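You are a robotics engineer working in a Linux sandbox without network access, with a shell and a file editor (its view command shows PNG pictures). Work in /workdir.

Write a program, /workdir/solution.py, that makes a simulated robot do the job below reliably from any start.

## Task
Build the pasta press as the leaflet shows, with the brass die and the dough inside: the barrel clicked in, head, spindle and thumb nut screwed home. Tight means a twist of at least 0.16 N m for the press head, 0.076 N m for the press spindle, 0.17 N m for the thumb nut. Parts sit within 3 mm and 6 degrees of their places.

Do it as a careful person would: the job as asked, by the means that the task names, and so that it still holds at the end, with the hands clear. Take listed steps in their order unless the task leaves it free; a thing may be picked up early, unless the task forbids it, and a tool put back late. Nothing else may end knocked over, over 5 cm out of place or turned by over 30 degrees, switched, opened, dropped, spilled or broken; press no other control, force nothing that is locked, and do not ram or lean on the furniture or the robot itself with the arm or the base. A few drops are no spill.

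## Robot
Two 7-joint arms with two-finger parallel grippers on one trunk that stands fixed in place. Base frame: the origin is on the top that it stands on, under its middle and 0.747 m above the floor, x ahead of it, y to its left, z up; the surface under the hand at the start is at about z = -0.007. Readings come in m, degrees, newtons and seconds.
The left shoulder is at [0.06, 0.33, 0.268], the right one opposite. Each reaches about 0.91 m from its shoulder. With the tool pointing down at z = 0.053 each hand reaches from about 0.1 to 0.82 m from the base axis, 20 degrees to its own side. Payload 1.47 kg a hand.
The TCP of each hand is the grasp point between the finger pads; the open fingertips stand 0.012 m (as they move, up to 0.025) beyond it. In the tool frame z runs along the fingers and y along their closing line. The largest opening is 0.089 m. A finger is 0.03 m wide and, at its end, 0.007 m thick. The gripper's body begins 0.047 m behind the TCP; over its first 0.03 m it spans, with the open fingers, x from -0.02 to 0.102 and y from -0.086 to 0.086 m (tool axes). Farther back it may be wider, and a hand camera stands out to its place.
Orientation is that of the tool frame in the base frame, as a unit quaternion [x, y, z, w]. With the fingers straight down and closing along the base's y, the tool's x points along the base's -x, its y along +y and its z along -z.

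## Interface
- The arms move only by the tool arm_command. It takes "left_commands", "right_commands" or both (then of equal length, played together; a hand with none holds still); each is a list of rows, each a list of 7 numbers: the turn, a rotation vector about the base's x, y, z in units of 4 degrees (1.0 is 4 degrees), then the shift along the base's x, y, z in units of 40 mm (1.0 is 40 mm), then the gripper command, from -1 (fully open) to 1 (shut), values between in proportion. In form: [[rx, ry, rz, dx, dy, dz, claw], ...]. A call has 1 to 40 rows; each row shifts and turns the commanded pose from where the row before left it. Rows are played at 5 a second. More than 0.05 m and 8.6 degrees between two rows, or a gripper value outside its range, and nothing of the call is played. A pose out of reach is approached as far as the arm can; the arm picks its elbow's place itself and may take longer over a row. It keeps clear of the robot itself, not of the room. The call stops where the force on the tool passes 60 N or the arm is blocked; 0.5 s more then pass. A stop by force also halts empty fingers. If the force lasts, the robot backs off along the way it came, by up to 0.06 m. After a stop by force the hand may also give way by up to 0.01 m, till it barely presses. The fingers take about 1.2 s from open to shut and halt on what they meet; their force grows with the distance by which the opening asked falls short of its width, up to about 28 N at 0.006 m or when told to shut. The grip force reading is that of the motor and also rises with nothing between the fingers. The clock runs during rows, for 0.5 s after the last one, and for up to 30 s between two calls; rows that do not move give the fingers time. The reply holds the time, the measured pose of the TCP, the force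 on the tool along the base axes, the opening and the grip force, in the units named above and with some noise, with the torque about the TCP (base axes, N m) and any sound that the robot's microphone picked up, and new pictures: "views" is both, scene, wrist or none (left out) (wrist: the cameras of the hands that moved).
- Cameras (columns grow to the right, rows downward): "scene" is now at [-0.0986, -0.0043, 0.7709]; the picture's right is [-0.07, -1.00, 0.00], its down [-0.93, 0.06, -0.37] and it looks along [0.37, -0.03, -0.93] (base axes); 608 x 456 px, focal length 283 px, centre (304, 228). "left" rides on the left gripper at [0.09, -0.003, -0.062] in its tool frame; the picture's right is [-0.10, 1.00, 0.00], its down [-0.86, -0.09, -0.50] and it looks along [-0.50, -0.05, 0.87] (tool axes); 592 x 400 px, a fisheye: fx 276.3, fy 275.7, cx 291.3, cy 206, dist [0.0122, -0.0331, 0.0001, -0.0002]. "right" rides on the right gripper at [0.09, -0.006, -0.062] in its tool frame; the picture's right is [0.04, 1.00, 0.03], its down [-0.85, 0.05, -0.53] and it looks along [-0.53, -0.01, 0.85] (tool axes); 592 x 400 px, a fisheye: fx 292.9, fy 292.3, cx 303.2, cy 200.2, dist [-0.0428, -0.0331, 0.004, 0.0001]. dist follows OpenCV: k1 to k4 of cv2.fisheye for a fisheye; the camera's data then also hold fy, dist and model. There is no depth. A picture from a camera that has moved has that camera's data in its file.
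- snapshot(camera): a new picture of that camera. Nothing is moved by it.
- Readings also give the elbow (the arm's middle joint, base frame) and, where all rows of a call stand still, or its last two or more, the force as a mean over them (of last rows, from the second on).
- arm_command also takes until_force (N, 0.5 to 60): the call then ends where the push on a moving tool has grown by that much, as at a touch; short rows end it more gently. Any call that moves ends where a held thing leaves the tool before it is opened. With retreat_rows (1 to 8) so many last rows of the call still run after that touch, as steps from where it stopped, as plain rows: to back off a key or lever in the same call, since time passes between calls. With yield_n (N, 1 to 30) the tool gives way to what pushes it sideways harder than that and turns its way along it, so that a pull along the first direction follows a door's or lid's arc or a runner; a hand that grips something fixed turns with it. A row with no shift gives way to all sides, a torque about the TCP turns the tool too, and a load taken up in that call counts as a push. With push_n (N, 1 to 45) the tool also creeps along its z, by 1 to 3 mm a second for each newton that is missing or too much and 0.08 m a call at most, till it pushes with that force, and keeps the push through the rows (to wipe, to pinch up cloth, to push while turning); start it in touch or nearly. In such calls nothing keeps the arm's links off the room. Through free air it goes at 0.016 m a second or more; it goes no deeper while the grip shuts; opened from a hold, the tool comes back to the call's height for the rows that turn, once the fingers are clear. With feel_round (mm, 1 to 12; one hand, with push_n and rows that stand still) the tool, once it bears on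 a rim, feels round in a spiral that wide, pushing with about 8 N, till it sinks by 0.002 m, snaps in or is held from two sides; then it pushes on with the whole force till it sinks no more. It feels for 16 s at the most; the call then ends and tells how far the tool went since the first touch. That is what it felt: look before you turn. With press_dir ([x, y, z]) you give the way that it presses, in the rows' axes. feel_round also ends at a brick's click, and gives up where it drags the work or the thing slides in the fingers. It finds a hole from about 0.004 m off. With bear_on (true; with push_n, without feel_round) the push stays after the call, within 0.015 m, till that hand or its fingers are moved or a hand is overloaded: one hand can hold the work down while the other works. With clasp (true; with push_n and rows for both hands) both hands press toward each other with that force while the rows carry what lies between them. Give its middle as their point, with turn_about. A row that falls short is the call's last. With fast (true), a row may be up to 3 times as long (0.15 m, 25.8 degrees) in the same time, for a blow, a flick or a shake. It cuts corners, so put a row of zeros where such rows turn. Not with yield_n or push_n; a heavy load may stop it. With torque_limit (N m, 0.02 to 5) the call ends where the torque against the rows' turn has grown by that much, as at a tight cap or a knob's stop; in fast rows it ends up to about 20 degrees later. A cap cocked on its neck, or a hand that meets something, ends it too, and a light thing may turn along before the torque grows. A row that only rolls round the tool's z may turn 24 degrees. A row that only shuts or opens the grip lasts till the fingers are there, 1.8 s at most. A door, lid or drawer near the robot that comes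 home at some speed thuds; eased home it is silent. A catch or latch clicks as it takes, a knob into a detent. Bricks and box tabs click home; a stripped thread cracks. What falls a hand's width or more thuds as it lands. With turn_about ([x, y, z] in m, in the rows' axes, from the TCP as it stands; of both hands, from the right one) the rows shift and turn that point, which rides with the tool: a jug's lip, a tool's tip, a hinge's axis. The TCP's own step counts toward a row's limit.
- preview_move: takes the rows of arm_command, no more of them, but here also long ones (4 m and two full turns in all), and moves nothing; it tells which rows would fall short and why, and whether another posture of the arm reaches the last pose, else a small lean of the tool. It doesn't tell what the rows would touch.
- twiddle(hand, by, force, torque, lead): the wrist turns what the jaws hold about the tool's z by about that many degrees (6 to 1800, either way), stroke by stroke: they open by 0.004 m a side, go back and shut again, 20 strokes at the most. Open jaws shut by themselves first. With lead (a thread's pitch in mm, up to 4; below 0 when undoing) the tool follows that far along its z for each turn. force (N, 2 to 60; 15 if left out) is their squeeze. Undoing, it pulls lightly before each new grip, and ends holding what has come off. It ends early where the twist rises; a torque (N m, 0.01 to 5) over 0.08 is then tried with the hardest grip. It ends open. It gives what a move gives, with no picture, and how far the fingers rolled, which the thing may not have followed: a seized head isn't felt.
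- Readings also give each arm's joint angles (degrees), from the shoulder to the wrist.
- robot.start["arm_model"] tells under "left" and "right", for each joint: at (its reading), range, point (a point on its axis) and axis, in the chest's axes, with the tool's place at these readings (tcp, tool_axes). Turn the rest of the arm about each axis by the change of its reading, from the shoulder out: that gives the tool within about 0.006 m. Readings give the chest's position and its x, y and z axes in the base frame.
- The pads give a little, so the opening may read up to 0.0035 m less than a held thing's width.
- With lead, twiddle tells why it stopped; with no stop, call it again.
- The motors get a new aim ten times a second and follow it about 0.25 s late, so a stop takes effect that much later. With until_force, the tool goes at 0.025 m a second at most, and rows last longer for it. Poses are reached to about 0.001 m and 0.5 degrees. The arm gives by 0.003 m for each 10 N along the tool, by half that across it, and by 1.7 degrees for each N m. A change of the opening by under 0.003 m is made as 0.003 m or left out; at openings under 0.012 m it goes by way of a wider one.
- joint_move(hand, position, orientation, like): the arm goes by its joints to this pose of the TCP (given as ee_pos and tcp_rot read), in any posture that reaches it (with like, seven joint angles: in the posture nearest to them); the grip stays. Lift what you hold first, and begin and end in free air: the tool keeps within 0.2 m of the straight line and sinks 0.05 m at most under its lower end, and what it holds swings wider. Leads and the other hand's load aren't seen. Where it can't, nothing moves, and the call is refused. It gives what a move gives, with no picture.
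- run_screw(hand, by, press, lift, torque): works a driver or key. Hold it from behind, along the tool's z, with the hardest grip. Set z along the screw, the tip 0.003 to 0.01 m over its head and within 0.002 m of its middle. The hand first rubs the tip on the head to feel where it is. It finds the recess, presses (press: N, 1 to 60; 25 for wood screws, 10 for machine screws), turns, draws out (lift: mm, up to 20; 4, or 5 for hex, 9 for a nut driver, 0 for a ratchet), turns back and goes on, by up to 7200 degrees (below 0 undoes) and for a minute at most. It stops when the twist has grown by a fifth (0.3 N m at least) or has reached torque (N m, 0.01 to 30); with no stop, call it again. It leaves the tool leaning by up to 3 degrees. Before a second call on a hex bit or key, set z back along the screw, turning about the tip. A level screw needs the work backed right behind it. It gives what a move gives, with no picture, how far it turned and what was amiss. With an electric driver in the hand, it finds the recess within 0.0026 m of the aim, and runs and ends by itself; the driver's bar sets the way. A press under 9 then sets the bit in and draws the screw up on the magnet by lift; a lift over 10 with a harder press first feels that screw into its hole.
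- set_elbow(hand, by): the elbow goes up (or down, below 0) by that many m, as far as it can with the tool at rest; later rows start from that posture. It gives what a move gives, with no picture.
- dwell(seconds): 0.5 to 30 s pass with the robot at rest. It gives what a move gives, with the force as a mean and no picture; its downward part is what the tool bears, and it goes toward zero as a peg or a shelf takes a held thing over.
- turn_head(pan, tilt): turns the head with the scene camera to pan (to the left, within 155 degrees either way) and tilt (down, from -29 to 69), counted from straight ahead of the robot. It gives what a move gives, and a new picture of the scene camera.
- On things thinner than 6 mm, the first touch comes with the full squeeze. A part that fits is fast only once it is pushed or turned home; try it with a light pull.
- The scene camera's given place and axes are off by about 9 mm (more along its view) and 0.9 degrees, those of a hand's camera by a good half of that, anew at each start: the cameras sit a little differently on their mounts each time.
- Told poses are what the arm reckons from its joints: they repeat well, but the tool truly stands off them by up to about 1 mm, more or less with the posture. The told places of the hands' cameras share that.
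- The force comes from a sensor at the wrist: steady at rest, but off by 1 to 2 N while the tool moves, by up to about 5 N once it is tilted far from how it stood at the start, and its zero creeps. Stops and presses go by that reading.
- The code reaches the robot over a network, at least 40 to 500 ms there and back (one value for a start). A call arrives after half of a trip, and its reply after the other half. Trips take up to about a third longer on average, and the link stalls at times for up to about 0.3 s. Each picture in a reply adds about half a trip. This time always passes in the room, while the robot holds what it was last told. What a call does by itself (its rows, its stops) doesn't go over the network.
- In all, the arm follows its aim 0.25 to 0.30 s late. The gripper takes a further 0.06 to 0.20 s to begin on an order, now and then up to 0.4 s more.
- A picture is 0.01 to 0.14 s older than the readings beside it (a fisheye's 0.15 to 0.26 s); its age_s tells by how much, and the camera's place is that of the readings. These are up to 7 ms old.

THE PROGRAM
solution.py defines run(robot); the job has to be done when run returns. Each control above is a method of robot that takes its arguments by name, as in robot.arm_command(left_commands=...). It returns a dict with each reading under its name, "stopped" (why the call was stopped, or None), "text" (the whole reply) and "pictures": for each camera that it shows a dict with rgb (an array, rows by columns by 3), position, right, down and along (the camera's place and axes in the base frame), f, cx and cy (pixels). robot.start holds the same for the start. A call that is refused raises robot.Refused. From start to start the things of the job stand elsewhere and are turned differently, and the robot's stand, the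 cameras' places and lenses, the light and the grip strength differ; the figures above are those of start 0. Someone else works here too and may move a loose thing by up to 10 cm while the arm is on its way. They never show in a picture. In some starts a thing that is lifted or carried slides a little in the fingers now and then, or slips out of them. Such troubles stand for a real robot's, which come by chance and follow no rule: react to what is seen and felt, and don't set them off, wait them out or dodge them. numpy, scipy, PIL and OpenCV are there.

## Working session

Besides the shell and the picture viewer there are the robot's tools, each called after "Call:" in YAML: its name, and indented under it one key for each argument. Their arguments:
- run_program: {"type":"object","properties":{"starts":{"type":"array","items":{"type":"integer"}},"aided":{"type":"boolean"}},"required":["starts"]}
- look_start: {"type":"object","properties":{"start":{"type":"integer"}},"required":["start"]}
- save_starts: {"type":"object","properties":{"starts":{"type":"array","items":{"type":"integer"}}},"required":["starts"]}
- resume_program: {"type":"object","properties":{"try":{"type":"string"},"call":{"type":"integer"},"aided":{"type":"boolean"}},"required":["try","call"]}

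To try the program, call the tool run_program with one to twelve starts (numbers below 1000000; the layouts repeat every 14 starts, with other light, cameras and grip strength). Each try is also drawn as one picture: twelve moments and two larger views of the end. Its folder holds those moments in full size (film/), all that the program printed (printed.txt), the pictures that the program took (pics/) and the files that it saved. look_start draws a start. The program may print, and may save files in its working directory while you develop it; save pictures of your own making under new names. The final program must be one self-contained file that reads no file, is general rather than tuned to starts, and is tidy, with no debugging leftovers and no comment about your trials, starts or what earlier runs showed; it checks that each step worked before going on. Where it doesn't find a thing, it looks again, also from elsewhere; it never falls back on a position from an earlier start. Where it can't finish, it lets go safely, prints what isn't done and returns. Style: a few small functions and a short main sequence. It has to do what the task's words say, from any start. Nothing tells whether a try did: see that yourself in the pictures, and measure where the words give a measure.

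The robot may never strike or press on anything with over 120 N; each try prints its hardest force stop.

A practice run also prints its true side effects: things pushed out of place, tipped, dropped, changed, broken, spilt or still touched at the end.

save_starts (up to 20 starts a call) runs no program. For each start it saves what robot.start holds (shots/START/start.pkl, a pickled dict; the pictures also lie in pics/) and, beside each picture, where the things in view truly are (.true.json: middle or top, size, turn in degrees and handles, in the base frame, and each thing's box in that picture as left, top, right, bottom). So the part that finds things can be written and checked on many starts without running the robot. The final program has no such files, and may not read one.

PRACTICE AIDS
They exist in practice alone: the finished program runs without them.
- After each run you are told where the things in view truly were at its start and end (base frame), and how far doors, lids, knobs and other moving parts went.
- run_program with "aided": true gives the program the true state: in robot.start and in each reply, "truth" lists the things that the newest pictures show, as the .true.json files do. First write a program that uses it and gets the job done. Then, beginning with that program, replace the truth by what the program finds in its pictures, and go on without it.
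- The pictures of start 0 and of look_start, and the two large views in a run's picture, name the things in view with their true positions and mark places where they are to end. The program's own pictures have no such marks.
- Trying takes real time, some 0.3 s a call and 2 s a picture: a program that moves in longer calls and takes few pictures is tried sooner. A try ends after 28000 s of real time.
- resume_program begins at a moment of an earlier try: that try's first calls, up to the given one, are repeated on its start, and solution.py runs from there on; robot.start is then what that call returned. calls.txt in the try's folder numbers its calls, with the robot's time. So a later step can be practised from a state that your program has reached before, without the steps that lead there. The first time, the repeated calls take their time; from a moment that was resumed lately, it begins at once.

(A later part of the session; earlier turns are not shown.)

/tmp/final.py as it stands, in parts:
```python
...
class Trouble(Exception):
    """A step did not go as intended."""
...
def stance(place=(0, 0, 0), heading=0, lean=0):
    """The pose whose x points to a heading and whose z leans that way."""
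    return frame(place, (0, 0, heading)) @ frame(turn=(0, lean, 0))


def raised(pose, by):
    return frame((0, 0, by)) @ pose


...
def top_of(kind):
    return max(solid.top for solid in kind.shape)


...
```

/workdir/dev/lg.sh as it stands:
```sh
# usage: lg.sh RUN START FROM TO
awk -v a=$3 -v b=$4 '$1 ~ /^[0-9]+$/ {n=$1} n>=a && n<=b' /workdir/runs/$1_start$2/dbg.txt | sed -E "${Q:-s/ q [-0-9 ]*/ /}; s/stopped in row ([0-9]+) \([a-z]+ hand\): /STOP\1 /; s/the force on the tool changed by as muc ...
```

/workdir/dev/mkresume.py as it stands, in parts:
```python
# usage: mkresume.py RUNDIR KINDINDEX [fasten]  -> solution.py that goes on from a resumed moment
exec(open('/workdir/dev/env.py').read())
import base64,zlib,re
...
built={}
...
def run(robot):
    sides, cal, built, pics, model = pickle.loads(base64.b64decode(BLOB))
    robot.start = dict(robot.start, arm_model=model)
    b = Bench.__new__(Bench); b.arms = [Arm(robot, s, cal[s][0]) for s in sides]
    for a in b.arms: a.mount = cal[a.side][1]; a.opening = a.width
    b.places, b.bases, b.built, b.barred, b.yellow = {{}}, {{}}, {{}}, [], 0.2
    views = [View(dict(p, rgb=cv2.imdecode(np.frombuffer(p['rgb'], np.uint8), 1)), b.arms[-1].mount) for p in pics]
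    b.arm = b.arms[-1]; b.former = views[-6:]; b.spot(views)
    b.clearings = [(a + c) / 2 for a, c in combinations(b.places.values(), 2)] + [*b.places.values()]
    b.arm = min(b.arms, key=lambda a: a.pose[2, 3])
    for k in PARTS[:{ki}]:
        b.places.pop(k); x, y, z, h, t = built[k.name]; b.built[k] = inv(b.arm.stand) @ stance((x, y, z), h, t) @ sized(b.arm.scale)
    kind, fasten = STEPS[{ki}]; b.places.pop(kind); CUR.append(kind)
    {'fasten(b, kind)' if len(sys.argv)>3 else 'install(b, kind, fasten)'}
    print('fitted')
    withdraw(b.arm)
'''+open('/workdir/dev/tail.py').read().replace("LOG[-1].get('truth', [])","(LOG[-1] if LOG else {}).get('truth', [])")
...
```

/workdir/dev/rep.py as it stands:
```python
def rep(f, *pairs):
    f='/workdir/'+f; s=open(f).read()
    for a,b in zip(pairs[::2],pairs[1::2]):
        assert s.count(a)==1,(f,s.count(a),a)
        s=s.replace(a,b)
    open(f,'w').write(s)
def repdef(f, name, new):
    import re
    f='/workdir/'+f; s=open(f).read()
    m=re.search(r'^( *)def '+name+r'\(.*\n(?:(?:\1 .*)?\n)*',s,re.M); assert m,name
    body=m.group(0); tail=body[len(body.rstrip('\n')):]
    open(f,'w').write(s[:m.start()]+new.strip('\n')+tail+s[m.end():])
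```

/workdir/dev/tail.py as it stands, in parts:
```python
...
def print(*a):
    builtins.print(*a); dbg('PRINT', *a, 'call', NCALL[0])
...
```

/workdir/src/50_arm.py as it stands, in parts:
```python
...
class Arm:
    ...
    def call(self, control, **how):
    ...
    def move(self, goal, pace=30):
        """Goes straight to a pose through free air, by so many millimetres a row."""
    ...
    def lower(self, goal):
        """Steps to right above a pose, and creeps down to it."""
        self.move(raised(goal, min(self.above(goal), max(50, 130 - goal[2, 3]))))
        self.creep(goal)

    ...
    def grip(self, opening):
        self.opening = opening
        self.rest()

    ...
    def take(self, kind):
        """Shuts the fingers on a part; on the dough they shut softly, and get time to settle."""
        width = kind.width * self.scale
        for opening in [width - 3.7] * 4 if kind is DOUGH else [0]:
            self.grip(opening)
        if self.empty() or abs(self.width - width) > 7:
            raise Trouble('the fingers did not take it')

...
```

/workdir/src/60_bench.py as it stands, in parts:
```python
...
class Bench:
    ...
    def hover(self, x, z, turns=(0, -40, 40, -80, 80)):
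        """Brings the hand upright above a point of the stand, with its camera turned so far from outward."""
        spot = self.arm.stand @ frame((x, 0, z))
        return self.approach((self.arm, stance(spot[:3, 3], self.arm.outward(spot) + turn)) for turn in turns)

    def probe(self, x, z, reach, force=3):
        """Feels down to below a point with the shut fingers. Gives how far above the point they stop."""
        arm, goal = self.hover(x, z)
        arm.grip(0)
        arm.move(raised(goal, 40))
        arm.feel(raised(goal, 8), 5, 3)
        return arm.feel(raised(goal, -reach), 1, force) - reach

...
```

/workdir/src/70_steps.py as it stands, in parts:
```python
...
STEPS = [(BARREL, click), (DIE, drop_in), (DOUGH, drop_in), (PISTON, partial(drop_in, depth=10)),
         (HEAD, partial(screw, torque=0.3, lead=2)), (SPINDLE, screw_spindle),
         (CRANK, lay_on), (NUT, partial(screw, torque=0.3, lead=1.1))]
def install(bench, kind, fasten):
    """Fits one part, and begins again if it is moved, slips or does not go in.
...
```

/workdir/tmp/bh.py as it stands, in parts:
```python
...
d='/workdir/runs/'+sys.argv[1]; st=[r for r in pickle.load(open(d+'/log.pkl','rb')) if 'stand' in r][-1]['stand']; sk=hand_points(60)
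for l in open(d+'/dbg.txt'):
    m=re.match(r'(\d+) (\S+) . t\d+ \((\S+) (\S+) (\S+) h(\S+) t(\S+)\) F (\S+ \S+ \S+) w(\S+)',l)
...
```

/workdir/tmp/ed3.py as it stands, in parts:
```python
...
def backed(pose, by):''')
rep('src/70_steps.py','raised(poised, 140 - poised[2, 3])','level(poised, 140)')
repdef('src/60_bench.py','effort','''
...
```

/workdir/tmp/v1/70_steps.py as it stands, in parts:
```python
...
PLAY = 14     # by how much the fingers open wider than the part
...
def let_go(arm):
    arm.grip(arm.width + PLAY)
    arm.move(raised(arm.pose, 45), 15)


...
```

```bash
cd /workdir; grep -H -B1 "arm was blocked" runs/0[34]*/dbg.txt | grep -B1 -E "screw(_spindle)? [lr] " | grep -v "^--" | sed -E 's/runs\///; s/\/dbg.txt//; s/ F [-0-9. ]+w/ w/; s/([0-9]+) [a-z_\/]+ /\1 /; s/; the commanded.*//; s/stopped: the arm was//' | cut -c1-200; echo; grep -H "arm was blocked" runs/04[2569]*/dbg.txt | grep -v "screw [lr]" | sed -E 's/runs\///; s/\/dbg.txt//; s/; the commanded.*//' | cut -c1-260
```

```text
031_start104-345 r t830 (195.8 -355.1 229.8 h-70.5 t-0.2) w40.8 0.1 q -9 -75 0 160 0 95 60 
031_start104:346 r t900 (196.3 -354.0 216.7 h-135.2 t-1.3) w60.8 0.1 q -40 -79 16 161 15 98 99  stops so far: 1  blocked (arm near the robot's body)
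031_start104-363 r t930 (195.8 -355.4 209.4 h-70.4 t0.3) w40.0 0.0 q -10 -77 0 164 0 93 60  stops so far: 1
031_start104:364 r t948 (197.7 -355.6 205.8 h-140.4 t0.5) w59.2 0.0 q -38 -80 15 163 15 96 105  stops so far: 2  blocked (arm near the robot's body)
033_start104-318 r t742 (195.0 -355.5 229.5 h-70.5 t-0.1) w40.3 0.1 q -10 -76 0 160 0 95 60 
033_start104:319 r t811 (199.1 -356.3 214.6 h-155.3 t-2.2) w59.2 0.1 q -48 -79 19 160 19 99 112  stops so far: 1  blocked (arm near the robot's body)
035_start125-1011 r t2408 (203.9 -355.6 247.6 h-70.0 t-0.3) w39.9 0.0 q -9 -72 0 156 0 95 60  stops so far: 1
035_start125:1012 r t2418 (203.9 -355.4 247.6 h-53.4 t-0.7) w38.9 0.1 q -5 -72 -1 156 -2 95 47  the right upper arm leant on something, up to 39 N stops so far: 2  blocked
035_start125-1029 r t2446 (203.8 -355.7 246.7 h-70.0 t-0.2) w39.9 0.1 q -9 -72 0 156 0 95 60  stops so far: 2
035_start125:1030 r t2452 (203.5 -355.8 248.7 h-129.8 t-0.3) w25.7 28.3 q -33 -74 11 155 10 97 101  the right upper arm leant on something, up to 78 N stops so far: 3  blocked
035_start125-1126 r t2644 (203.6 -355.2 247.1 h-69.9 t0.4) w39.6 0.0 q -9 -72 0 156 0 95 60  stops so far: 3
035_start125:1127 r t2672 (204.0 -355.5 244.2 h-82.5 t-0.8) w25.7 28.1 q -21 -73 6 157 5 95 62  the right upper arm leant on something, up to 52 N stops so far: 4  blocked (upper arm on something outs
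035_start125-1144 r t2701 (203.6 -355.6 245.9 h-70.0 t0.1) w40.3 0.1 q -9 -72 0 156 0 95 60  stops so far: 4
035_start125:1145 r t2707 (203.5 -355.5 248.1 h-136.2 t-0.3) w26.4 27.4 q -35 -74 12 155 11 98 106  the right upper arm leant on something, up to 62 N stops so far: 5  blocked
035_start125-1163 r t2738 (203.8 -355.3 247.1 h-70.0 t0.3) w39.9 0.1 q -9 -72 0 156 0 95 60  stops so far: 5
035_start125:1164 r t2766 (203.8 -355.6 246.4 h-112.5 t0.6) w25.7 27.9 q -33 -75 11 156 11 97 83  the right upper arm leant on something, up to 78 N stops so far: 6  blocked (upper arm on something ou
035_start125-1278 r t2996 (204.1 -355.8 247.4 h-70.0 t0.4) w39.9 0.2 q -9 -72 0 156 0 95 60  stops so far: 7, the hardest at 72 N
035_start125:1279 r t3024 (204.4 -355.8 244.0 h-115.2 t0.4) w25.7 28.0 q -34 -75 11 156 11 97 85  the right upper arm leant on something, up to 93 N stops so far: 8, the hardest at 72 N  blocked (uppe
042_start1000-389 r t1012 (197.0 -355.2 220.7 h-150.8 t0.7) w60.0 0.1 q -45 -81 17 160 17 99 110  fingers rolled: 800.0 strokes: 5
042_start1000:390 r t1032 (199.7 -356.5 218.6 h-151.2 t2.0) w60.8 1.2 q -48 -79 18 160 19 99 108  stops so far: 1  blocked (arm near the robot's body)
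045_start2008-346 r t859 (196.1 -355.3 222.0 h-23.3 t0.2) w39.5 0.0 q 8 -78 -10 161 -9 96 28  fingers rolled: 626.0 strokes: 6
045_start2008:347 r t880 (197.6 -356.0 218.3 h-152.2 t0.7) w59.6 0.0 q -45 -80 17 161 17 99 112  stops so far: 1  blocked (arm near the robot's body)
046_start3023-346 r t845 (203.4 -355.5 207.5 h-160.8 t-0.5) w39.3 0.0 q -47 -81 20 162 20 98 119  fingers rolled: 990.0 strokes: 7
046_start3023:347 r t876 (207.9 -359.6 200.0 h-151.6 t-0.8) w57.6 0.0 q -48 -80 21 163 21 96 109  stops so far: 1  blocked (arm near the robot's body)
049_start4010-404 r t954 (196.3 -355.6 229.1 h-70.7 t-0.3) w40.3 0.1 q -12 -75 0 160 0 95 58 
049_start4010:405 r t986 (198.1 -356.1 223.7 h-152.5 t-0.5) w60.5 0.0 q -49 -81 18 159 19 100 109  stops so far: 1  blocked (arm near the robot's body)
049_start4010-424 r t1017 (196.3 -355.6 218.9 h-70.5 t-0.4) w40.3 0.1 q -12 -76 1 162 0 94 58  stops so far: 1
049_start4010:425 r t1057 (198.8 -354.1 215.2 h-136.5 t-0.3) w59.3 0.0 q -41 -80 17 161 16 98 100  stops so far: 2  blocked (arm near the robot's body)
049_start4010-444 r t1088 (196.2 -355.6 210.1 h-70.6 t-0.5) w40.8 0.1 q -12 -77 1 164 0 93 58  stops so far: 2
049_start4010:445 r t1107 (198.4 -356.1 206.7 h-139.4 t-0.5) w60.5 0.0 q -39 -80 16 163 16 96 104  stops so far: 3  blocked (arm near the robot's body)
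```

```bash
cd /workdir && for d in runs/029_* runs/030_* runs/032_* runs/034_*; do s=${d##*start}; if [ $((s%14)) = 6 -o $((s%14)) = 13 ]; then echo $d; grep -B1 -E "fingers rolled|screw [lr] " $d/dbg.txt | grep -v "^--" | sed -E 's/ F [-0-9. ]+w/ w/; s/stopped: the twist at.*/TIGHT/; s/^([0-9]+) [a-z_\/]+/\1/; s/; the commanded.*//' | cut -c1-200; fi; done; echo A; for r in 049_start4006 049_start4009; do grep -B1 -E "^[0-9]+ [a-z_/]*screw [lr] " runs/$r/dbg.txt | grep -v "^--" | sed -E 's/ F [-0-9. ]+w/ w/; s/stopped: the twist at.*/TIGHT/; s/^([0-9]+) [a-z_\/]+/\1/' | cut -c1-190; done
```

```text
runs/029_start104
runs/030_start104
runs/030_start111
runs/032_start111
A
374 r t759 (199.0 -25.2 163.7 h65.8 t-0.3) w70.5 0.1 q 62 -24 3 147 1 56 -1 
375 r t824 (199.6 -25.3 158.6 h-145.6 t0.7) w71.6 0.0 q -1 -48 58 144 42 70 175  fingers rolled: 1110.0 strokes: 7
376 r t850 (199.2 -25.3 157.8 h-77.4 t0.6) w71.6 0.0 q 12 -36 48 146 30 62 117  fingers rolled: 139.0 strokes: 3 TIGHT
434 r t951 (199.3 -25.1 234.7 h65.5 t-0.4) w41.2 0.0 q 62 -27 2 138 0 69 0 
435 r t1018 (199.0 -25.4 217.7 h-144.7 t-0.3) w41.2 0.0 q -2 -50 51 137 38 81 174  fingers rolled: 1110.0 strokes: 7
436 r t1053 (198.6 -26.0 213.6 h47.2 t0.2) w40.9 0.0 q 39 -29 23 140 11 67 7  fingers rolled: 212.0 strokes: 4 TIGHT
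562 r t1290 (199.2 -25.5 258.5 h65.8 t-0.2) w41.2 0.1 q 62 -28 2 134 1 73 -1 
563 r t1355 (198.9 -25.8 255.9 h-144.8 t-0.4) w41.2 0.1 q -4 -50 49 131 35 87 175  fingers rolled: 1110.0 strokes: 7
564 r t1417 (199.0 -25.4 252.5 h-145.3 t-0.5) w40.9 0.1 q -4 -51 49 132 36 87 174  fingers rolled: 900.0 strokes: 6
565 r t1442 (199.1 -25.7 251.2 h-56.1 t-0.1) w40.5 0.1 q 16 -37 38 134 22 77 99  fingers rolled: 145.0 strokes: 3 TIGHT
321 l t682 (493.7 392.4 161.6 h8.3 t-0.2) w70.0 0.1 q -11 -3 3 127 0 55 0 
322 l t746 (492.9 392.3 154.7 h-142.7 t0.7) w70.7 0.0 q -1 -3 -6 129 0 53 -150  fingers rolled: 1050.0 strokes: 7
323 l t781 (493.1 392.5 153.2 h43.9 t-1.0) w70.7 0.2 q -6 -3 -1 129 0 53 36  fingers rolled: 220.0 strokes: 4 TIGHT
380 l t885 (492.9 392.3 230.9 h8.0 t0.0) w40.3 0.1 q -9 -7 1 120 0 66 0 
381 l t948 (493.0 392.5 214.4 h-142.2 t0.3) w40.3 0.1 q 2 -6 -10 122 -1 64 -149  fingers rolled: 1050.0 strokes: 7
382 l t991 (493.2 392.7 210.1 h33.6 t-0.6) w40.0 0.1 q -6 -6 -1 123 0 63 26  fingers rolled: 233.0 strokes: 5 TIGHT
504 l t1209 (493.1 392.4 256.4 h8.1 t0.4) w41.2 0.1 q -11 -7 3 116 0 71 0 
505 l t1274 (492.8 392.2 253.5 h-141.7 t0.2) w41.2 0.0 q 3 -8 -10 117 -1 70 -148  fingers rolled: 1050.0 strokes: 7
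506 l t1336 (492.5 392.3 251.3 h-142.0 t-0.3) w41.2 0.1 q 4 -7 -11 117 -1 70 -148  fingers rolled: 900.0 strokes: 6
507 l t1379 (493.2 392.7 249.8 h22.6 t-0.2) w41.2 0.1 q -5 -7 -2 117 0 70 14  fingers rolled: 233.0 strokes: 5 TIGHT
```

```bash
cd /workdir && cp -r src tmp/src049 && cat > /tmp/ed5.py <<'EOF'
import sys; sys.path.insert(0,'/workdir/dev')
from rep import *
repdef('src/70_steps.py','screw','''
def wind(arm, goal, travel, torque, lead):
    """Gives a part quarter turns from a pose, and follows it down its thread. Tells whether it has become tight."""
    for stroke in range(50):
        arm.move(raised(goal, -arm.scale * min(stroke * lead / 4, travel)))
        arm.call('twiddle', hand=arm.side, by=90, torque=torque, lead=min(lead, 4))
        if 'stopped:' in arm.reply['text']:
            break
    return 'rose to the torque' in arm.reply['text']


def screw(bench, kind, torque, lead):
    """Turns a part till it is tight and feels that it is home; if it binds too high, undoes it and tries again."""
    arm, proud, tight = bench.arm, kind.heights[1] - kind.heights[2], False
    for _ in range(4):
        _, goal = bench.hover(0, kind.heights[2] + proud + kind.holds[0][1], (-20, -40, 0))
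        arm.grip(kind.width * arm.scale + PLAY)
        arm.lower(goal)
        arm.take(kind)
        arm.grip(arm.width + PLAY)
        if tight:
            arm.call('twiddle', hand=arm.side, by=-400, lead=-min(lead, 4))
        tight = not tight and wind(arm, goal, proud, torque, lead)
        arm.let_go()
        proud = bench.probe(0, kind.heights[2] + top_of(kind), 4) / arm.scale
        if tight and abs(proud) < 2.8:
            return
    raise Trouble('it did not screw home')
''')
rep('dev/mkresume.py',"    print('fitted')\n","    b.built.setdefault(kind, stance((0, 0, kind.heights[2]), 90))\n    for step in STEPS[{ki} + 1:]: install(b, *step)\n    print('fitted')\n")
EOF
python3 /tmp/ed5.py; W=120 sh dev/lg.sh 049 4010 324 333; python3 dev/mkresume.py 049_start4010 4 f
```

```text
325 enter/move r t673 (191.5 -353.5 192.0 h-23.7 t24.0) F 0.51 -0.2 -2.64 w55.7 28.1 
   held head (196.1 -355.5 184.0 h96.5 t-0.2) TRUE 197 -356 z185..214 yaw -17 tilt 0
327 enter/move r t676 (191.1 -353.4 183.7 h-23.2 t23.2) F 0.19 -0.24 -2.6 w55.7 28.1 
328 enter/feel r t679 (191.1 -353.2 164.1 h-23.7 t23.9) F 0.26 -0.02 -2.29 w55.7 27.2 STOP12 force
329 grip/rest r t681 (191.1 -353.2 164.0 h-23.7 t23.9) F 0.3 -0.33 -0.2 w69.1 0.0 
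330 let_go/move r t683 (207.9 -360.0 205.4 h-23.7 t23.9) F 0.22 -0.16 0.08 w69.1 0.1 
332 rise/move r t685 (207.4 -360.3 320.0 h-23.7 t23.9) F 0.16 -0.21 0.03 w69.1 0.0 
333 travel/swing r t687 (196.0 -355.4 320.2 h-70.6 t-0.2) F 0.3 -0.5 -0.2 w69.1 0.1 
```

```bash
cd /workdir && ls src dev && wc -l src/*.py && cat src/70_steps.py
```

```text
dev:
ba.py
drop.py
e1.py
e10.py
e11.py
e12.py
e13.py
e2.py
e3.py
e4.py
e5.py
e6.py
e7.py
e8.py
e9.py
env.py
geo.py
hook.py
lg.sh
lib0.py
lib1.py
m1.py
m2.py
mkresume.py
p1.py
p2.py
p3.py
p4.py
rep.py
s1.py
sm.sh
tail.py
topple.py
topple2.py
topple3.py
x1.py

src:
10_geometry.py
20_models.py
30_vision.py
40_search.py
50_arm.py
60_bench.py
70_steps.py
  180 src/10_geometry.py
   55 src/20_models.py
  114 src/30_vision.py
   91 src/40_search.py
  222 src/50_arm.py
  346 src/60_bench.py
  270 src/70_steps.py
 1278 total
# ---------------------------------------------------------------- handling a part

def sight(bench, kind, pose, views):
    """The pose of a part on the bench, after one more close look at where it is thought to be."""
    views.append(bench.arm.look())
    shape = [*kind.shape, *kind.base] if bench.in_base(kind, pose) else kind.shape
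    turns = bool(kind.period) or abs(pose[2, 2]) < 0.5
    pose, _, _ = fit(shape, pose, views, (8, 8, 0.5, 0, 0, 5 * turns), 8 / len(views))
    if contour(shape, pose, HERE, views[-1])[0] < (0.17, 0.3, 0.15)[len(views) - 1]:
        raise Trouble('it is not where it was')
    return pose


def draw_out(bench, kind, place):
    """Slides a part that is hemmed in to where it can be taken, with the fingertips on its top or astride it."""
    opening = kind.width / 2 if abs(place[2, 2]) < 0.5 else 0
    for shift in bench.ways_out(kind, place):
        with suppress(Trouble):
            arm, goal = bench.approach(bench.perches(kind, place, shift, hand_points(opening)))
            arm.grip(opening)
            arm.lower(raised(goal, 6))
            arm.feel(raised(goal, -15), 2, 2)
            arm.rub(shift @ arm.pose, 3 if kind is DOUGH else 7)
            arm.move(backed(arm.pose, 45), 15)
            bench.inspect(kind, inv(arm.stand) @ shift @ arm.stand @ place)
            return


def reach_for(bench, kind):
    """Puts the open fingers round a part, looking at it again and again on the way. Gives its pose in the hand."""
    place = bench.places.pop(kind)
    for arm in bench.arms:
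        arm.grip(kind.width * arm.scale + PLAY)
    if len(kind.shape) == 1 and place[2, 2] < 0.5 and not any(bench.grasps(kind, place)):
        place = place @ frame((0, 0, top_of(kind)), (180, 0, 0))   # a plain cylinder may go in either way up
    try:
        arm, poised = bench.approach(chain(bench.grasps(kind, place), bench.grasps(kind, place, 4)), bench.barred)
    except Trouble:
        draw_out(bench, kind, place)
        raise
    part, views = arm.stand @ place, []
    beside = inv(part) @ poised
    bench.barred.append((arm, poised))
    arm.move(level(poised, 140))
    part = sight(bench, kind, part, views)
    arm.lower(part @ beside)
    part = sight(bench, kind, part, views)
    arm.move(part @ beside)
    arm.creep(backed(part @ beside, -POISE))
    bench.barred.pop()
    return inv(arm.pose) @ sight(bench, kind, part, views)


def fetch(bench, kind):
    """Picks a part up. The fingers centre it and square it as they shut."""
    held, arm = reach_for(bench, kind), bench.arm
    arm.take(kind)
    held = frame(turn=np.degrees(held[1, 2]) * np.cross((0, 1, 0), held[:3, 2]) / arm.scale ** 2) @ held
    if kind is CRANK and not regrips(kind, held):
        held = stance(heading=-wrapped(bearing(held[:, 1]) - 90, 180)) @ held
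    arm.load, arm.held = kind, frame((0, -held[1, 3], 0)) @ held
    arm.move(raised(arm.pose, 35) if kind.base else raised(backed(arm.pose, 30), 5), 8)


def regard(arm, kind):
    """Looks whether the part has slid or swung between the fingers, and notes how it is held now."""
    view = arm.look()
    if arm.empty():
        arm.load = None
        raise Slipped('it slipped out of the fingers')
    hand = arm.pose @ np.diag([1, arm.width / (kind.width * arm.scale) if kind is DOUGH else 1, 1, 1])
    shape, shifts, found = [*kind.shape, *kind.marks], lattice(18.5, 1)[:, [0, 2, 1]], []
    for pitch in range(-30, 31, 3):
        held = stance((0, 0, 10), lean=pitch) @ raised(arm.held, -10)
        scores = contour(shape, hand @ held, shifts @ hand[:3, :3].T, view)
        scores *= 1 - 0.007 * abs(pitch) - 0.02 * norm(shifts, axis=1)
        found.append((scores.max(), frame(shifts[scores.argmax()]) @ held))
    score, held = max(found, key=lambda entry: entry[0])
    if score > contour(shape, hand @ arm.held, shifts @ hand[:3, :3].T / 18, view).max() + 0.07:
        arm.held = inv(hand) @ fit(shape, hand @ held, [view], (1, 1, 1, 3, 3, 3 * bool(kind.period)), 1.5)[0]


def holds_fast(arm):
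    """Tries a part with a light pull."""
    arm.feel(raised(arm.pose, 1.5), 1, 12)
    return arm.feel(raised(arm.pose, 8), 1, 5) < -3


def caught(arm, gap):
    """Whether the held part, at rest so far above its seat, has entered. The spindle is turned into its thread."""
    if arm.load is SPINDLE and gap < 12:
        for _ in range(3):
            arm.feel(about(arm.stand, -16) @ arm.pose, 1, 10)
    return gap < 3 and arm.load is not SPINDLE or gap < 12 and holds_fast(arm)


def enter(bench, kind):
    """Lowers the held part into the press, feeling for the opening if it meets a rim, and lets go."""
    arm = bench.arm
    clear = arm.scale * (kind.heights[0] - kind.heights[1]) + 20
    for twist in (0, 4, -4, 8, -8):
        regard(arm, kind)
        if regrips(kind, arm.held):
            raise Trouble('it has to be set down and taken anew')
        _, goal = bench.approach(bench.entries(arm, kind, arm.held))
        seat = about(arm.stand, twist) @ goal @ arm.held
        arm.move(raised(goal, clear))
        regard(arm, kind)
        goal = seat @ inv(arm.held)
        arm.move(raised(goal, clear - 8), 5)
        if caught(arm, arm.feel(goal, 2, 3)):
            return arm.let_go()
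        arm.rest(push_n=5, feel_round=4, press_dir=DOWN)
        if caught(arm, arm.feel(raised(arm.pose, -arm.above(goal)), 2, 3)):
            return arm.let_go()
        arm.feel(raised(arm.pose, clear), 5, 15)
        if arm.reply['stopped']:
            return arm.let_go()
    raise Trouble('it did not go in')


def free_hand(bench):
    """Sets down what the hand still holds where it can be taken anew, and opens the hand."""
    arm, kind = bench.arm, bench.arm.load
    if kind:
        _, goal = bench.approach(bench.berths(arm, kind), bench.barred)
        bench.barred.append((arm, goal))
        arm.lower(raised(goal, 10))
        arm.feel(raised(goal, -8), 1, 3)
        arm.let_go()
        bench.inspect(kind, inv(arm.stand) @ goal @ arm.held)
    else:
        arm.let_go()


def withdraw(arm):
    """Lowers anything that is still held till it rests, and takes the hand clear of the work."""
    with suppress(Trouble, Slipped):
        if arm.load:
            arm.feel(raised(arm.pose, -arm.above(arm.stand)), 5, 3)
            arm.let_go()
        arm.move(raised(arm.aloft(arm.pose), 70))


# ---------------------------------------------------------------- fastening a part

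def click(bench, kind):
    """Presses the barrel down by its lugs till it clicks; if no click is heard, tries whether it holds."""
    lugs, heading = carry(bench.arm.stand, (0, 0, 132)), bearing(bench.arm.stand[:, 0])
    arm, goal = bench.approach((bench.arm, stance(lugs, heading, lean)) for lean in (0, 16, -16))
    arm.grip(kind.width * arm.scale + PLAY)
    for again in (False, True, True):
        arm.lower(goal)
        arm.take(kind)
        fast = again and holds_fast(arm) or any(arm.press(force) for force in (15, 25, 35, 45, 57))
        arm.let_go()
        if fast:
            return bench.peer()
    raise Trouble('it did not click in')


def drop_in(bench, kind, depth=0):
    """Pushes a part so far under the barrel's rim, if it has not fallen by itself, and looks that it is in there."""
    gap = bench.probe(0, RIM - depth, 0)
    goals = [raised(bench.arm.pose, -gap) @ stance(heading=turn) for turn in (0, 60, 60, -60, -60, -60)]
    if gap > 2 and not any(bench.arm.feel(goal, 1, 40) < 2 for goal in goals):
        raise Trouble('it sticks in the mouth of the barrel')
    if bench.peer() < 0.05:
        raise Trouble('it is not seen in the barrel')


def wind(arm, goal, travel, torque, lead):
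    """Gives a part quarter turns from a pose, and follows it down its thread. Tells whether it has become tight."""
    for stroke in range(50):
        arm.move(raised(goal, -arm.scale * min(stroke * lead / 4, travel)))
        arm.call('twiddle', hand=arm.side, by=90, torque=torque, lead=min(lead, 4))
        if 'stopped:' in arm.reply['text']:
            break
    return 'rose to the torque' in arm.reply['text']


def screw(bench, kind, torque, lead):
    """Turns a part till it is tight and feels that it is home; if it binds too high, undoes it and tries again."""
    arm, proud, tight = bench.arm, kind.heights[1] - kind.heights[2], False
    for _ in range(4):
        _, goal = bench.hover(0, kind.heights[2] + proud + kind.holds[0][1], (-20, -40, 0))
        arm.grip(kind.width * arm.scale + PLAY)
        arm.lower(goal)
        arm.take(kind)
        arm.grip(arm.width + PLAY)
        if tight:
            arm.call('twiddle', hand=arm.side, by=-400, lead=-min(lead, 4))
        tight = not tight and wind(arm, goal, proud, torque, lead)
        arm.let_go()
        proud = bench.probe(0, kind.heights[2] + top_of(kind), 4) / arm.scale
        if tight and abs(proud) < 2.8:
            return
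    raise Trouble('it did not screw home')


def behold(bench, kind, places, height):
    """Looks at the top of the press from a height, and notes which of these places a part has there."""
    arm = bench.arm
    arm.grip(WIDEST)
    views = bench.tour(arm, [(0, 0, height, heading, 0) for heading in (-60, 0, 60)])
    score, pose = ranked(kind, kind.shape, [arm.stand @ place for place in places], lattice(2, 0.5), views)[0]
    if score < 0.2:
        raise Trouble('it is not seen in its place')
    bench.built[kind] = inv(arm.stand) @ fit(kind.shape, pose, views, (1, 1, 1, 0, 0, 10), 1)[0]


def screw_spindle(bench, kind):
    screw(bench, kind, torque=0.14, lead=6)
    behold(bench, kind, [stance((0, 0, kind.heights[2]), turn) for turn in range(0, 90, 2)], 245)


def lay_on(bench, kind):
    """Makes sure that the crank is on the square; it sags till the nut is tight."""
    hubs = [stance((0, 0, kind.heights[2]), bearing(bench.built[SPINDLE][:, 0]) + quarter + play, sag)
            for quarter, play, sag in product(range(0, 360, 90), range(-10, 11, 2), range(0, 11, 2))]
    behold(bench, kind, [hub @ frame((THROW, 0, 0)) for hub in hubs], CRUISE)


# ---------------------------------------------------------------- the job

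STEPS = [(BARREL, click), (DIE, drop_in), (DOUGH, drop_in), (PISTON, partial(drop_in, depth=10)),
         (HEAD, partial(screw, torque=0.3, lead=2)), (SPINDLE, screw_spindle),
         (CRANK, lay_on), (NUT, partial(screw, torque=0.3, lead=1.1))]


def install(bench, kind, fasten):
    """Fits one part, and begins again if it is moved, slips or does not go in.

    A part that is nowhere on the bench may be in the press already; fastening it will show.
    """
    tries = 9
    while tries > 0:
        try:
            if bench.find(kind):
                fetch(bench, kind)
                enter(bench, kind)
            else:
                tries -= 3
            fasten(bench, kind)
            bench.built.setdefault(kind, stance((0, 0, kind.heights[2]), 90))
            return
        except (Trouble, Slipped) as trouble:
            print(f'{kind.name}: {trouble}')
            tries -= 1
        for _ in range(3):
            with suppress(Trouble, Slipped):
                free_hand(bench)
                break
        if bench.arm.load:
            break
    raise Trouble(f'the {kind.name} could not be fitted')


def run(robot):
    bench, to_do = None, list(STEPS)
    try:
        bench = Bench(robot)
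        while to_do:
            install(bench, *to_do[0])
            to_do.pop(0)
        print('The pasta press is built.')
    except Trouble as trouble:
        print(f'Stopped, as {trouble}. Not fitted:', ', '.join(kind.name for kind, _ in to_do))
    if bench:
        withdraw(bench.arm)
```

```bash
cd /workdir && cat src/50_arm.py
```

```text
# ---------------------------------------------------------------- the arms

TIPS = frame((0, 0, 24.5), (180, 0, 0))   # the hand's frame: at the fingertips, z up, x to the camera
CRUISE = 320                              # the height at which the fingertips clear everything
DOWN = [0, 0, -1]
WIDEST = 88.9
PLAY = 14                                 # by how much the fingers open wider than a part
POISE = 60                                # how far back from a part the hand pauses for a look
BACKDROP = 335                            # how far behind the ring an elbow is still off the wall


class Arm:
    """One arm with its gripper and its camera."""

    def __init__(self, robot, side, stand):
        self.robot, self.side, self.reply = robot, side, robot.start
        self.model = robot.start['arm_model'][side]
        self.chest = 1000 * np.array(robot.start['chest position'])
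        self.pivots = self.chest + 1000 * np.array(self.model['point'])
        self.stand = stand
        self.mount = np.eye(4)
        self.opening = WIDEST
        self.load = self.held = None    # the part in the hand, and its pose there

    def reading(self, name):
        return np.array(self.reply[f'{self.side}_{name}'])

    @property
    def pose(self):
        turn = Rotation.from_quat(self.reading('tcp_rot')).as_rotvec(degrees=True)
        return frame(1000 * self.reading('ee_pos'), turn) @ TIPS

    @property
    def width(self):
        return 1000 * self.reading('gripper_width')

    @property
    def scale(self):
        return norm(self.stand[:, 0])

    def above(self, pose):
        return self.pose[2, 3] - pose[2, 3]

    def span(self, pose):
        return norm(pose[:2, 3] - self.pivots[0][:2])

    def outward(self, pose):
        return bearing(pose[:3, 3] - self.pivots[0])

    def behind(self, points):
        """How far points lie from the ring toward the wall."""
        return (points - self.stand[:3, 3]) @ self.stand[:3, 0] / self.scale

    def reined(self, pose, limit):
        """A pose drawn in till it lies no farther behind the ring than a limit."""
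        return frame(min(0, limit - self.behind(pose[:3, 3])) * self.stand[:3, 0]) @ pose

    def aloft(self, pose):
        """The nearest pose where the hand can turn freely."""
        return self.reined(level(pose, CRUISE), 200)

    def forward(self, joints):
        """The hand's pose at these joint angles, and the places of the wrist and of the elbow's two ends."""
        hand = np.eye(4)
        hand[:3] = np.c_[np.transpose(self.model['tool_axes']), self.chest + 1000 * np.array(self.model['tcp'])]
        axes = np.array(self.model['axis'])
        elbow = self.pivots[3] + np.outer((-15, 85) if self.side == 'left' else (15, -85), axes[3])
        limb = np.vstack([self.pivots[4], elbow])
        for i in reversed(range(7)):
            swing = frame(turn=axes[i] * (joints[i] - self.model['at'][i]))
            swing[:3, 3] = self.pivots[i] - carry(swing, self.pivots[i])
            hand, limb = swing @ hand, carry(swing, limb) if i < 4 else limb
        return hand @ TIPS, limb

    def solve(self, goal):
        """Joint angles that give a pose with the elbow up and off the wall."""
        def misses(joints):
            hand, limb = self.forward(joints)
            return np.r_[hand[:3, 3] - goal[:3, 3], 3 * turn_of(inv(goal) @ hand),
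                         0.1 * np.maximum(self.behind(limb) - BACKDROP, 0), 0.02 * joints[2]]

        sign, out = (-1 if self.side == 'left' else 1), self.outward(goal)
        joints = np.array([sign * out, -10, 0, 120, 0, 70, sign * wrapped(out - bearing(goal[:, 0]))])
        for damping in np.geomspace(0.001, 0.5, 18):
            slopes = slopes_of(misses, joints)
            step = -np.linalg.solve(slopes.T @ slopes + damping * np.eye(7), slopes.T @ misses(joints))
            joints += step * 20 / max(20, abs(step).max())
        limits = (np.array(self.model['range']) + (2, -2)).T
        if norm(misses(joints)[:-1]) > 1 or any(outside(joints, limits)) or self.behind(goal[:3, 3]) > 270:
            raise Trouble('it is out of reach')
        return joints

    def way(self, goal, count):
        """So many poses that the hand passes on a swing to a goal, and whether the elbow keeps off the wall."""
        postures = np.linspace(self.reading('joint angles'), self.solve(goal), count + 1)
        hands, limbs = zip(*map(self.forward, postures[1:]))
        return hands, self.behind(np.vstack(limbs)).max() < BACKDROP + 20

    def call(self, control, **how):
        try:
            self.reply = getattr(self.robot, control)(**how)
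        except self.robot.Refused as refusal:
            raise Trouble(refusal) from None
        if self.load and 'left the tool' in self.reply['text']:
            self.load = None
            raise Slipped('it slipped out of the fingers')

    def rows(self, goal, pace):
        start, end = self.pose @ inv(TIPS), goal @ inv(TIPS)
        turn, shift = turn_of(end @ inv(start)), end[:3, 3] - start[:3, 3]
        count = min(int(max(norm(shift) / pace, norm(turn) / 8)) + 1, 38)
        return [np.r_[turn / 4, shift / 40] / count] * count + [np.zeros(6)] * 2

    def commands(self, rows):
        claw = np.clip(1 - 2 * self.opening / WIDEST, -1, 1)
        return {f'{self.side}_commands': [np.r_[row, claw].tolist() for row in rows]}

    def move(self, goal, pace=30):
        """Goes straight to a pose through free air, by so many millimetres a row."""
        for allowed in (1, 6):
            self.call('arm_command', **self.commands(self.rows(goal, pace)))
            if norm(self.pose[:3, 3] - goal[:3, 3]) < allowed:
                return
            if self.reply['stopped']:
                break
        raise Trouble(f'the {self.side} arm fell short')

    def feel(self, goal, pace, force):
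        """Goes toward a pose till it meets a force. Gives how far above the pose it ends."""
        self.call('arm_command', **self.commands(self.rows(goal, pace)), until_force=force)
        return self.above(goal)

    def creep(self, goal):
        """Goes down to a pose so that a touch would stop it; after a mere jolt it goes on."""
        gap = np.inf
        while gap > 3:
            gap, before = self.feel(goal, 5, 4), gap
            if gap > max(3, before - 3):
                raise Trouble('the hand met something on its way down')

    def lower(self, goal):
        """Steps to right above a pose, and creeps down to it."""
        self.move(raised(goal, min(self.above(goal), max(50, 130 - goal[2, 3]))))
        self.creep(goal)

    def rub(self, goal, force):
        """Goes sideways to a pose while bearing down with a force."""
        rows = [np.zeros(6)] * 3 + self.rows(goal, 3)
        self.call('arm_command', **self.commands(rows), push_n=force, press_dir=DOWN)

    def can_move(self, goal):
        return self.robot.preview_move(**self.commands(self.rows(goal, 12)))['text'].startswith('every row')

    def rest(self, **how):
        self.call('arm_command', **self.commands([np.zeros(6)] * 3), **how)

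    def press(self, force):
        """Bears down with a force. Tells whether something snapped in."""
        self.rest(push_n=min(force, 45), press_dir=DOWN)
        if force > 45 and 'snap' not in self.reply['text']:
            self.feel(raised(self.pose, -8), 0.5, force - 45)
        return 'snap' in self.reply['text']

    def grip(self, opening):
        self.opening = opening
        self.rest()

    def empty(self):
        """Whether nothing is between the fingers; a soft grip may take a few readings to show."""
        for _ in range(6):
            if self.reading('finger_force') > 0.5:
                return self.width < 8
            self.rest()
        return True

    def take(self, kind):
        """Shuts the fingers on a part; on the dough they shut softly, and get time to settle."""
        width = kind.width * self.scale
        for opening in [width - 3.7] * 4 if kind is DOUGH else [0]:
            self.grip(opening)
        if self.empty() or abs(self.width - width) > 7:
            raise Trouble('the fingers did not take it')

    def let_go(self):
        self.load = None
        self.grip(self.width + PLAY)
        self.move(backed(self.pose, 45), 15)

    def look(self):
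        self.rest(views='wrist')
        return View(self.reply['pictures'][self.side], self.mount)

    def rise(self):
        """Goes aloft. A swivelled elbow is led on the first stretch; the hand straightens up if it has to."""
        if self.pose[2, 3] < 100 and abs(self.reading('joint angles')[2]) > 20:
            with suppress(Trouble):
                self.swing(self.solve(level(self.pose, 130)))
        goal = self.aloft(self.pose)
        if not alike(self.pose, goal, 10, 1):
            self.move(goal if self.can_move(goal) else stance(goal[:3, 3], bearing(goal[:, 0])))

    def swing(self, joints):
        goal, _ = self.forward(joints)
        tool = goal @ inv(TIPS)
        self.call('joint_move', hand=self.side, position=(tool[:3, 3] / 1000).tolist(), like=joints.tolist(),
                  orientation=Rotation.from_matrix(tool[:3, :3]).as_quat().tolist())
        if not alike(self.pose, goal, 10, 4):
            raise Trouble(f'the {self.side} arm fell short')

    def travel(self, goal):
        """Rises and swings to above a pose: stretched out past the wall, and with no roll beside the mast."""
        self.rise()
        goal = level(goal, CRUISE)
        start, end = self.reading('joint angles'), self.solve(goal)
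        here, there = norm(self.pose[:2, 3]), norm(goal[:2, 3])
        if not self.way(goal, 8)[1]:
            self.swing(np.array([(start[0] + end[0]) / 2, 25, (start[2] + end[2]) / 2, 58, 0, 97, end[6]]))
        elif min(here, there) < 175:
            self.swing(np.r_[start[:6], end[6]] if here > there else np.r_[end[:6], start[6]])
        self.swing(end)
```

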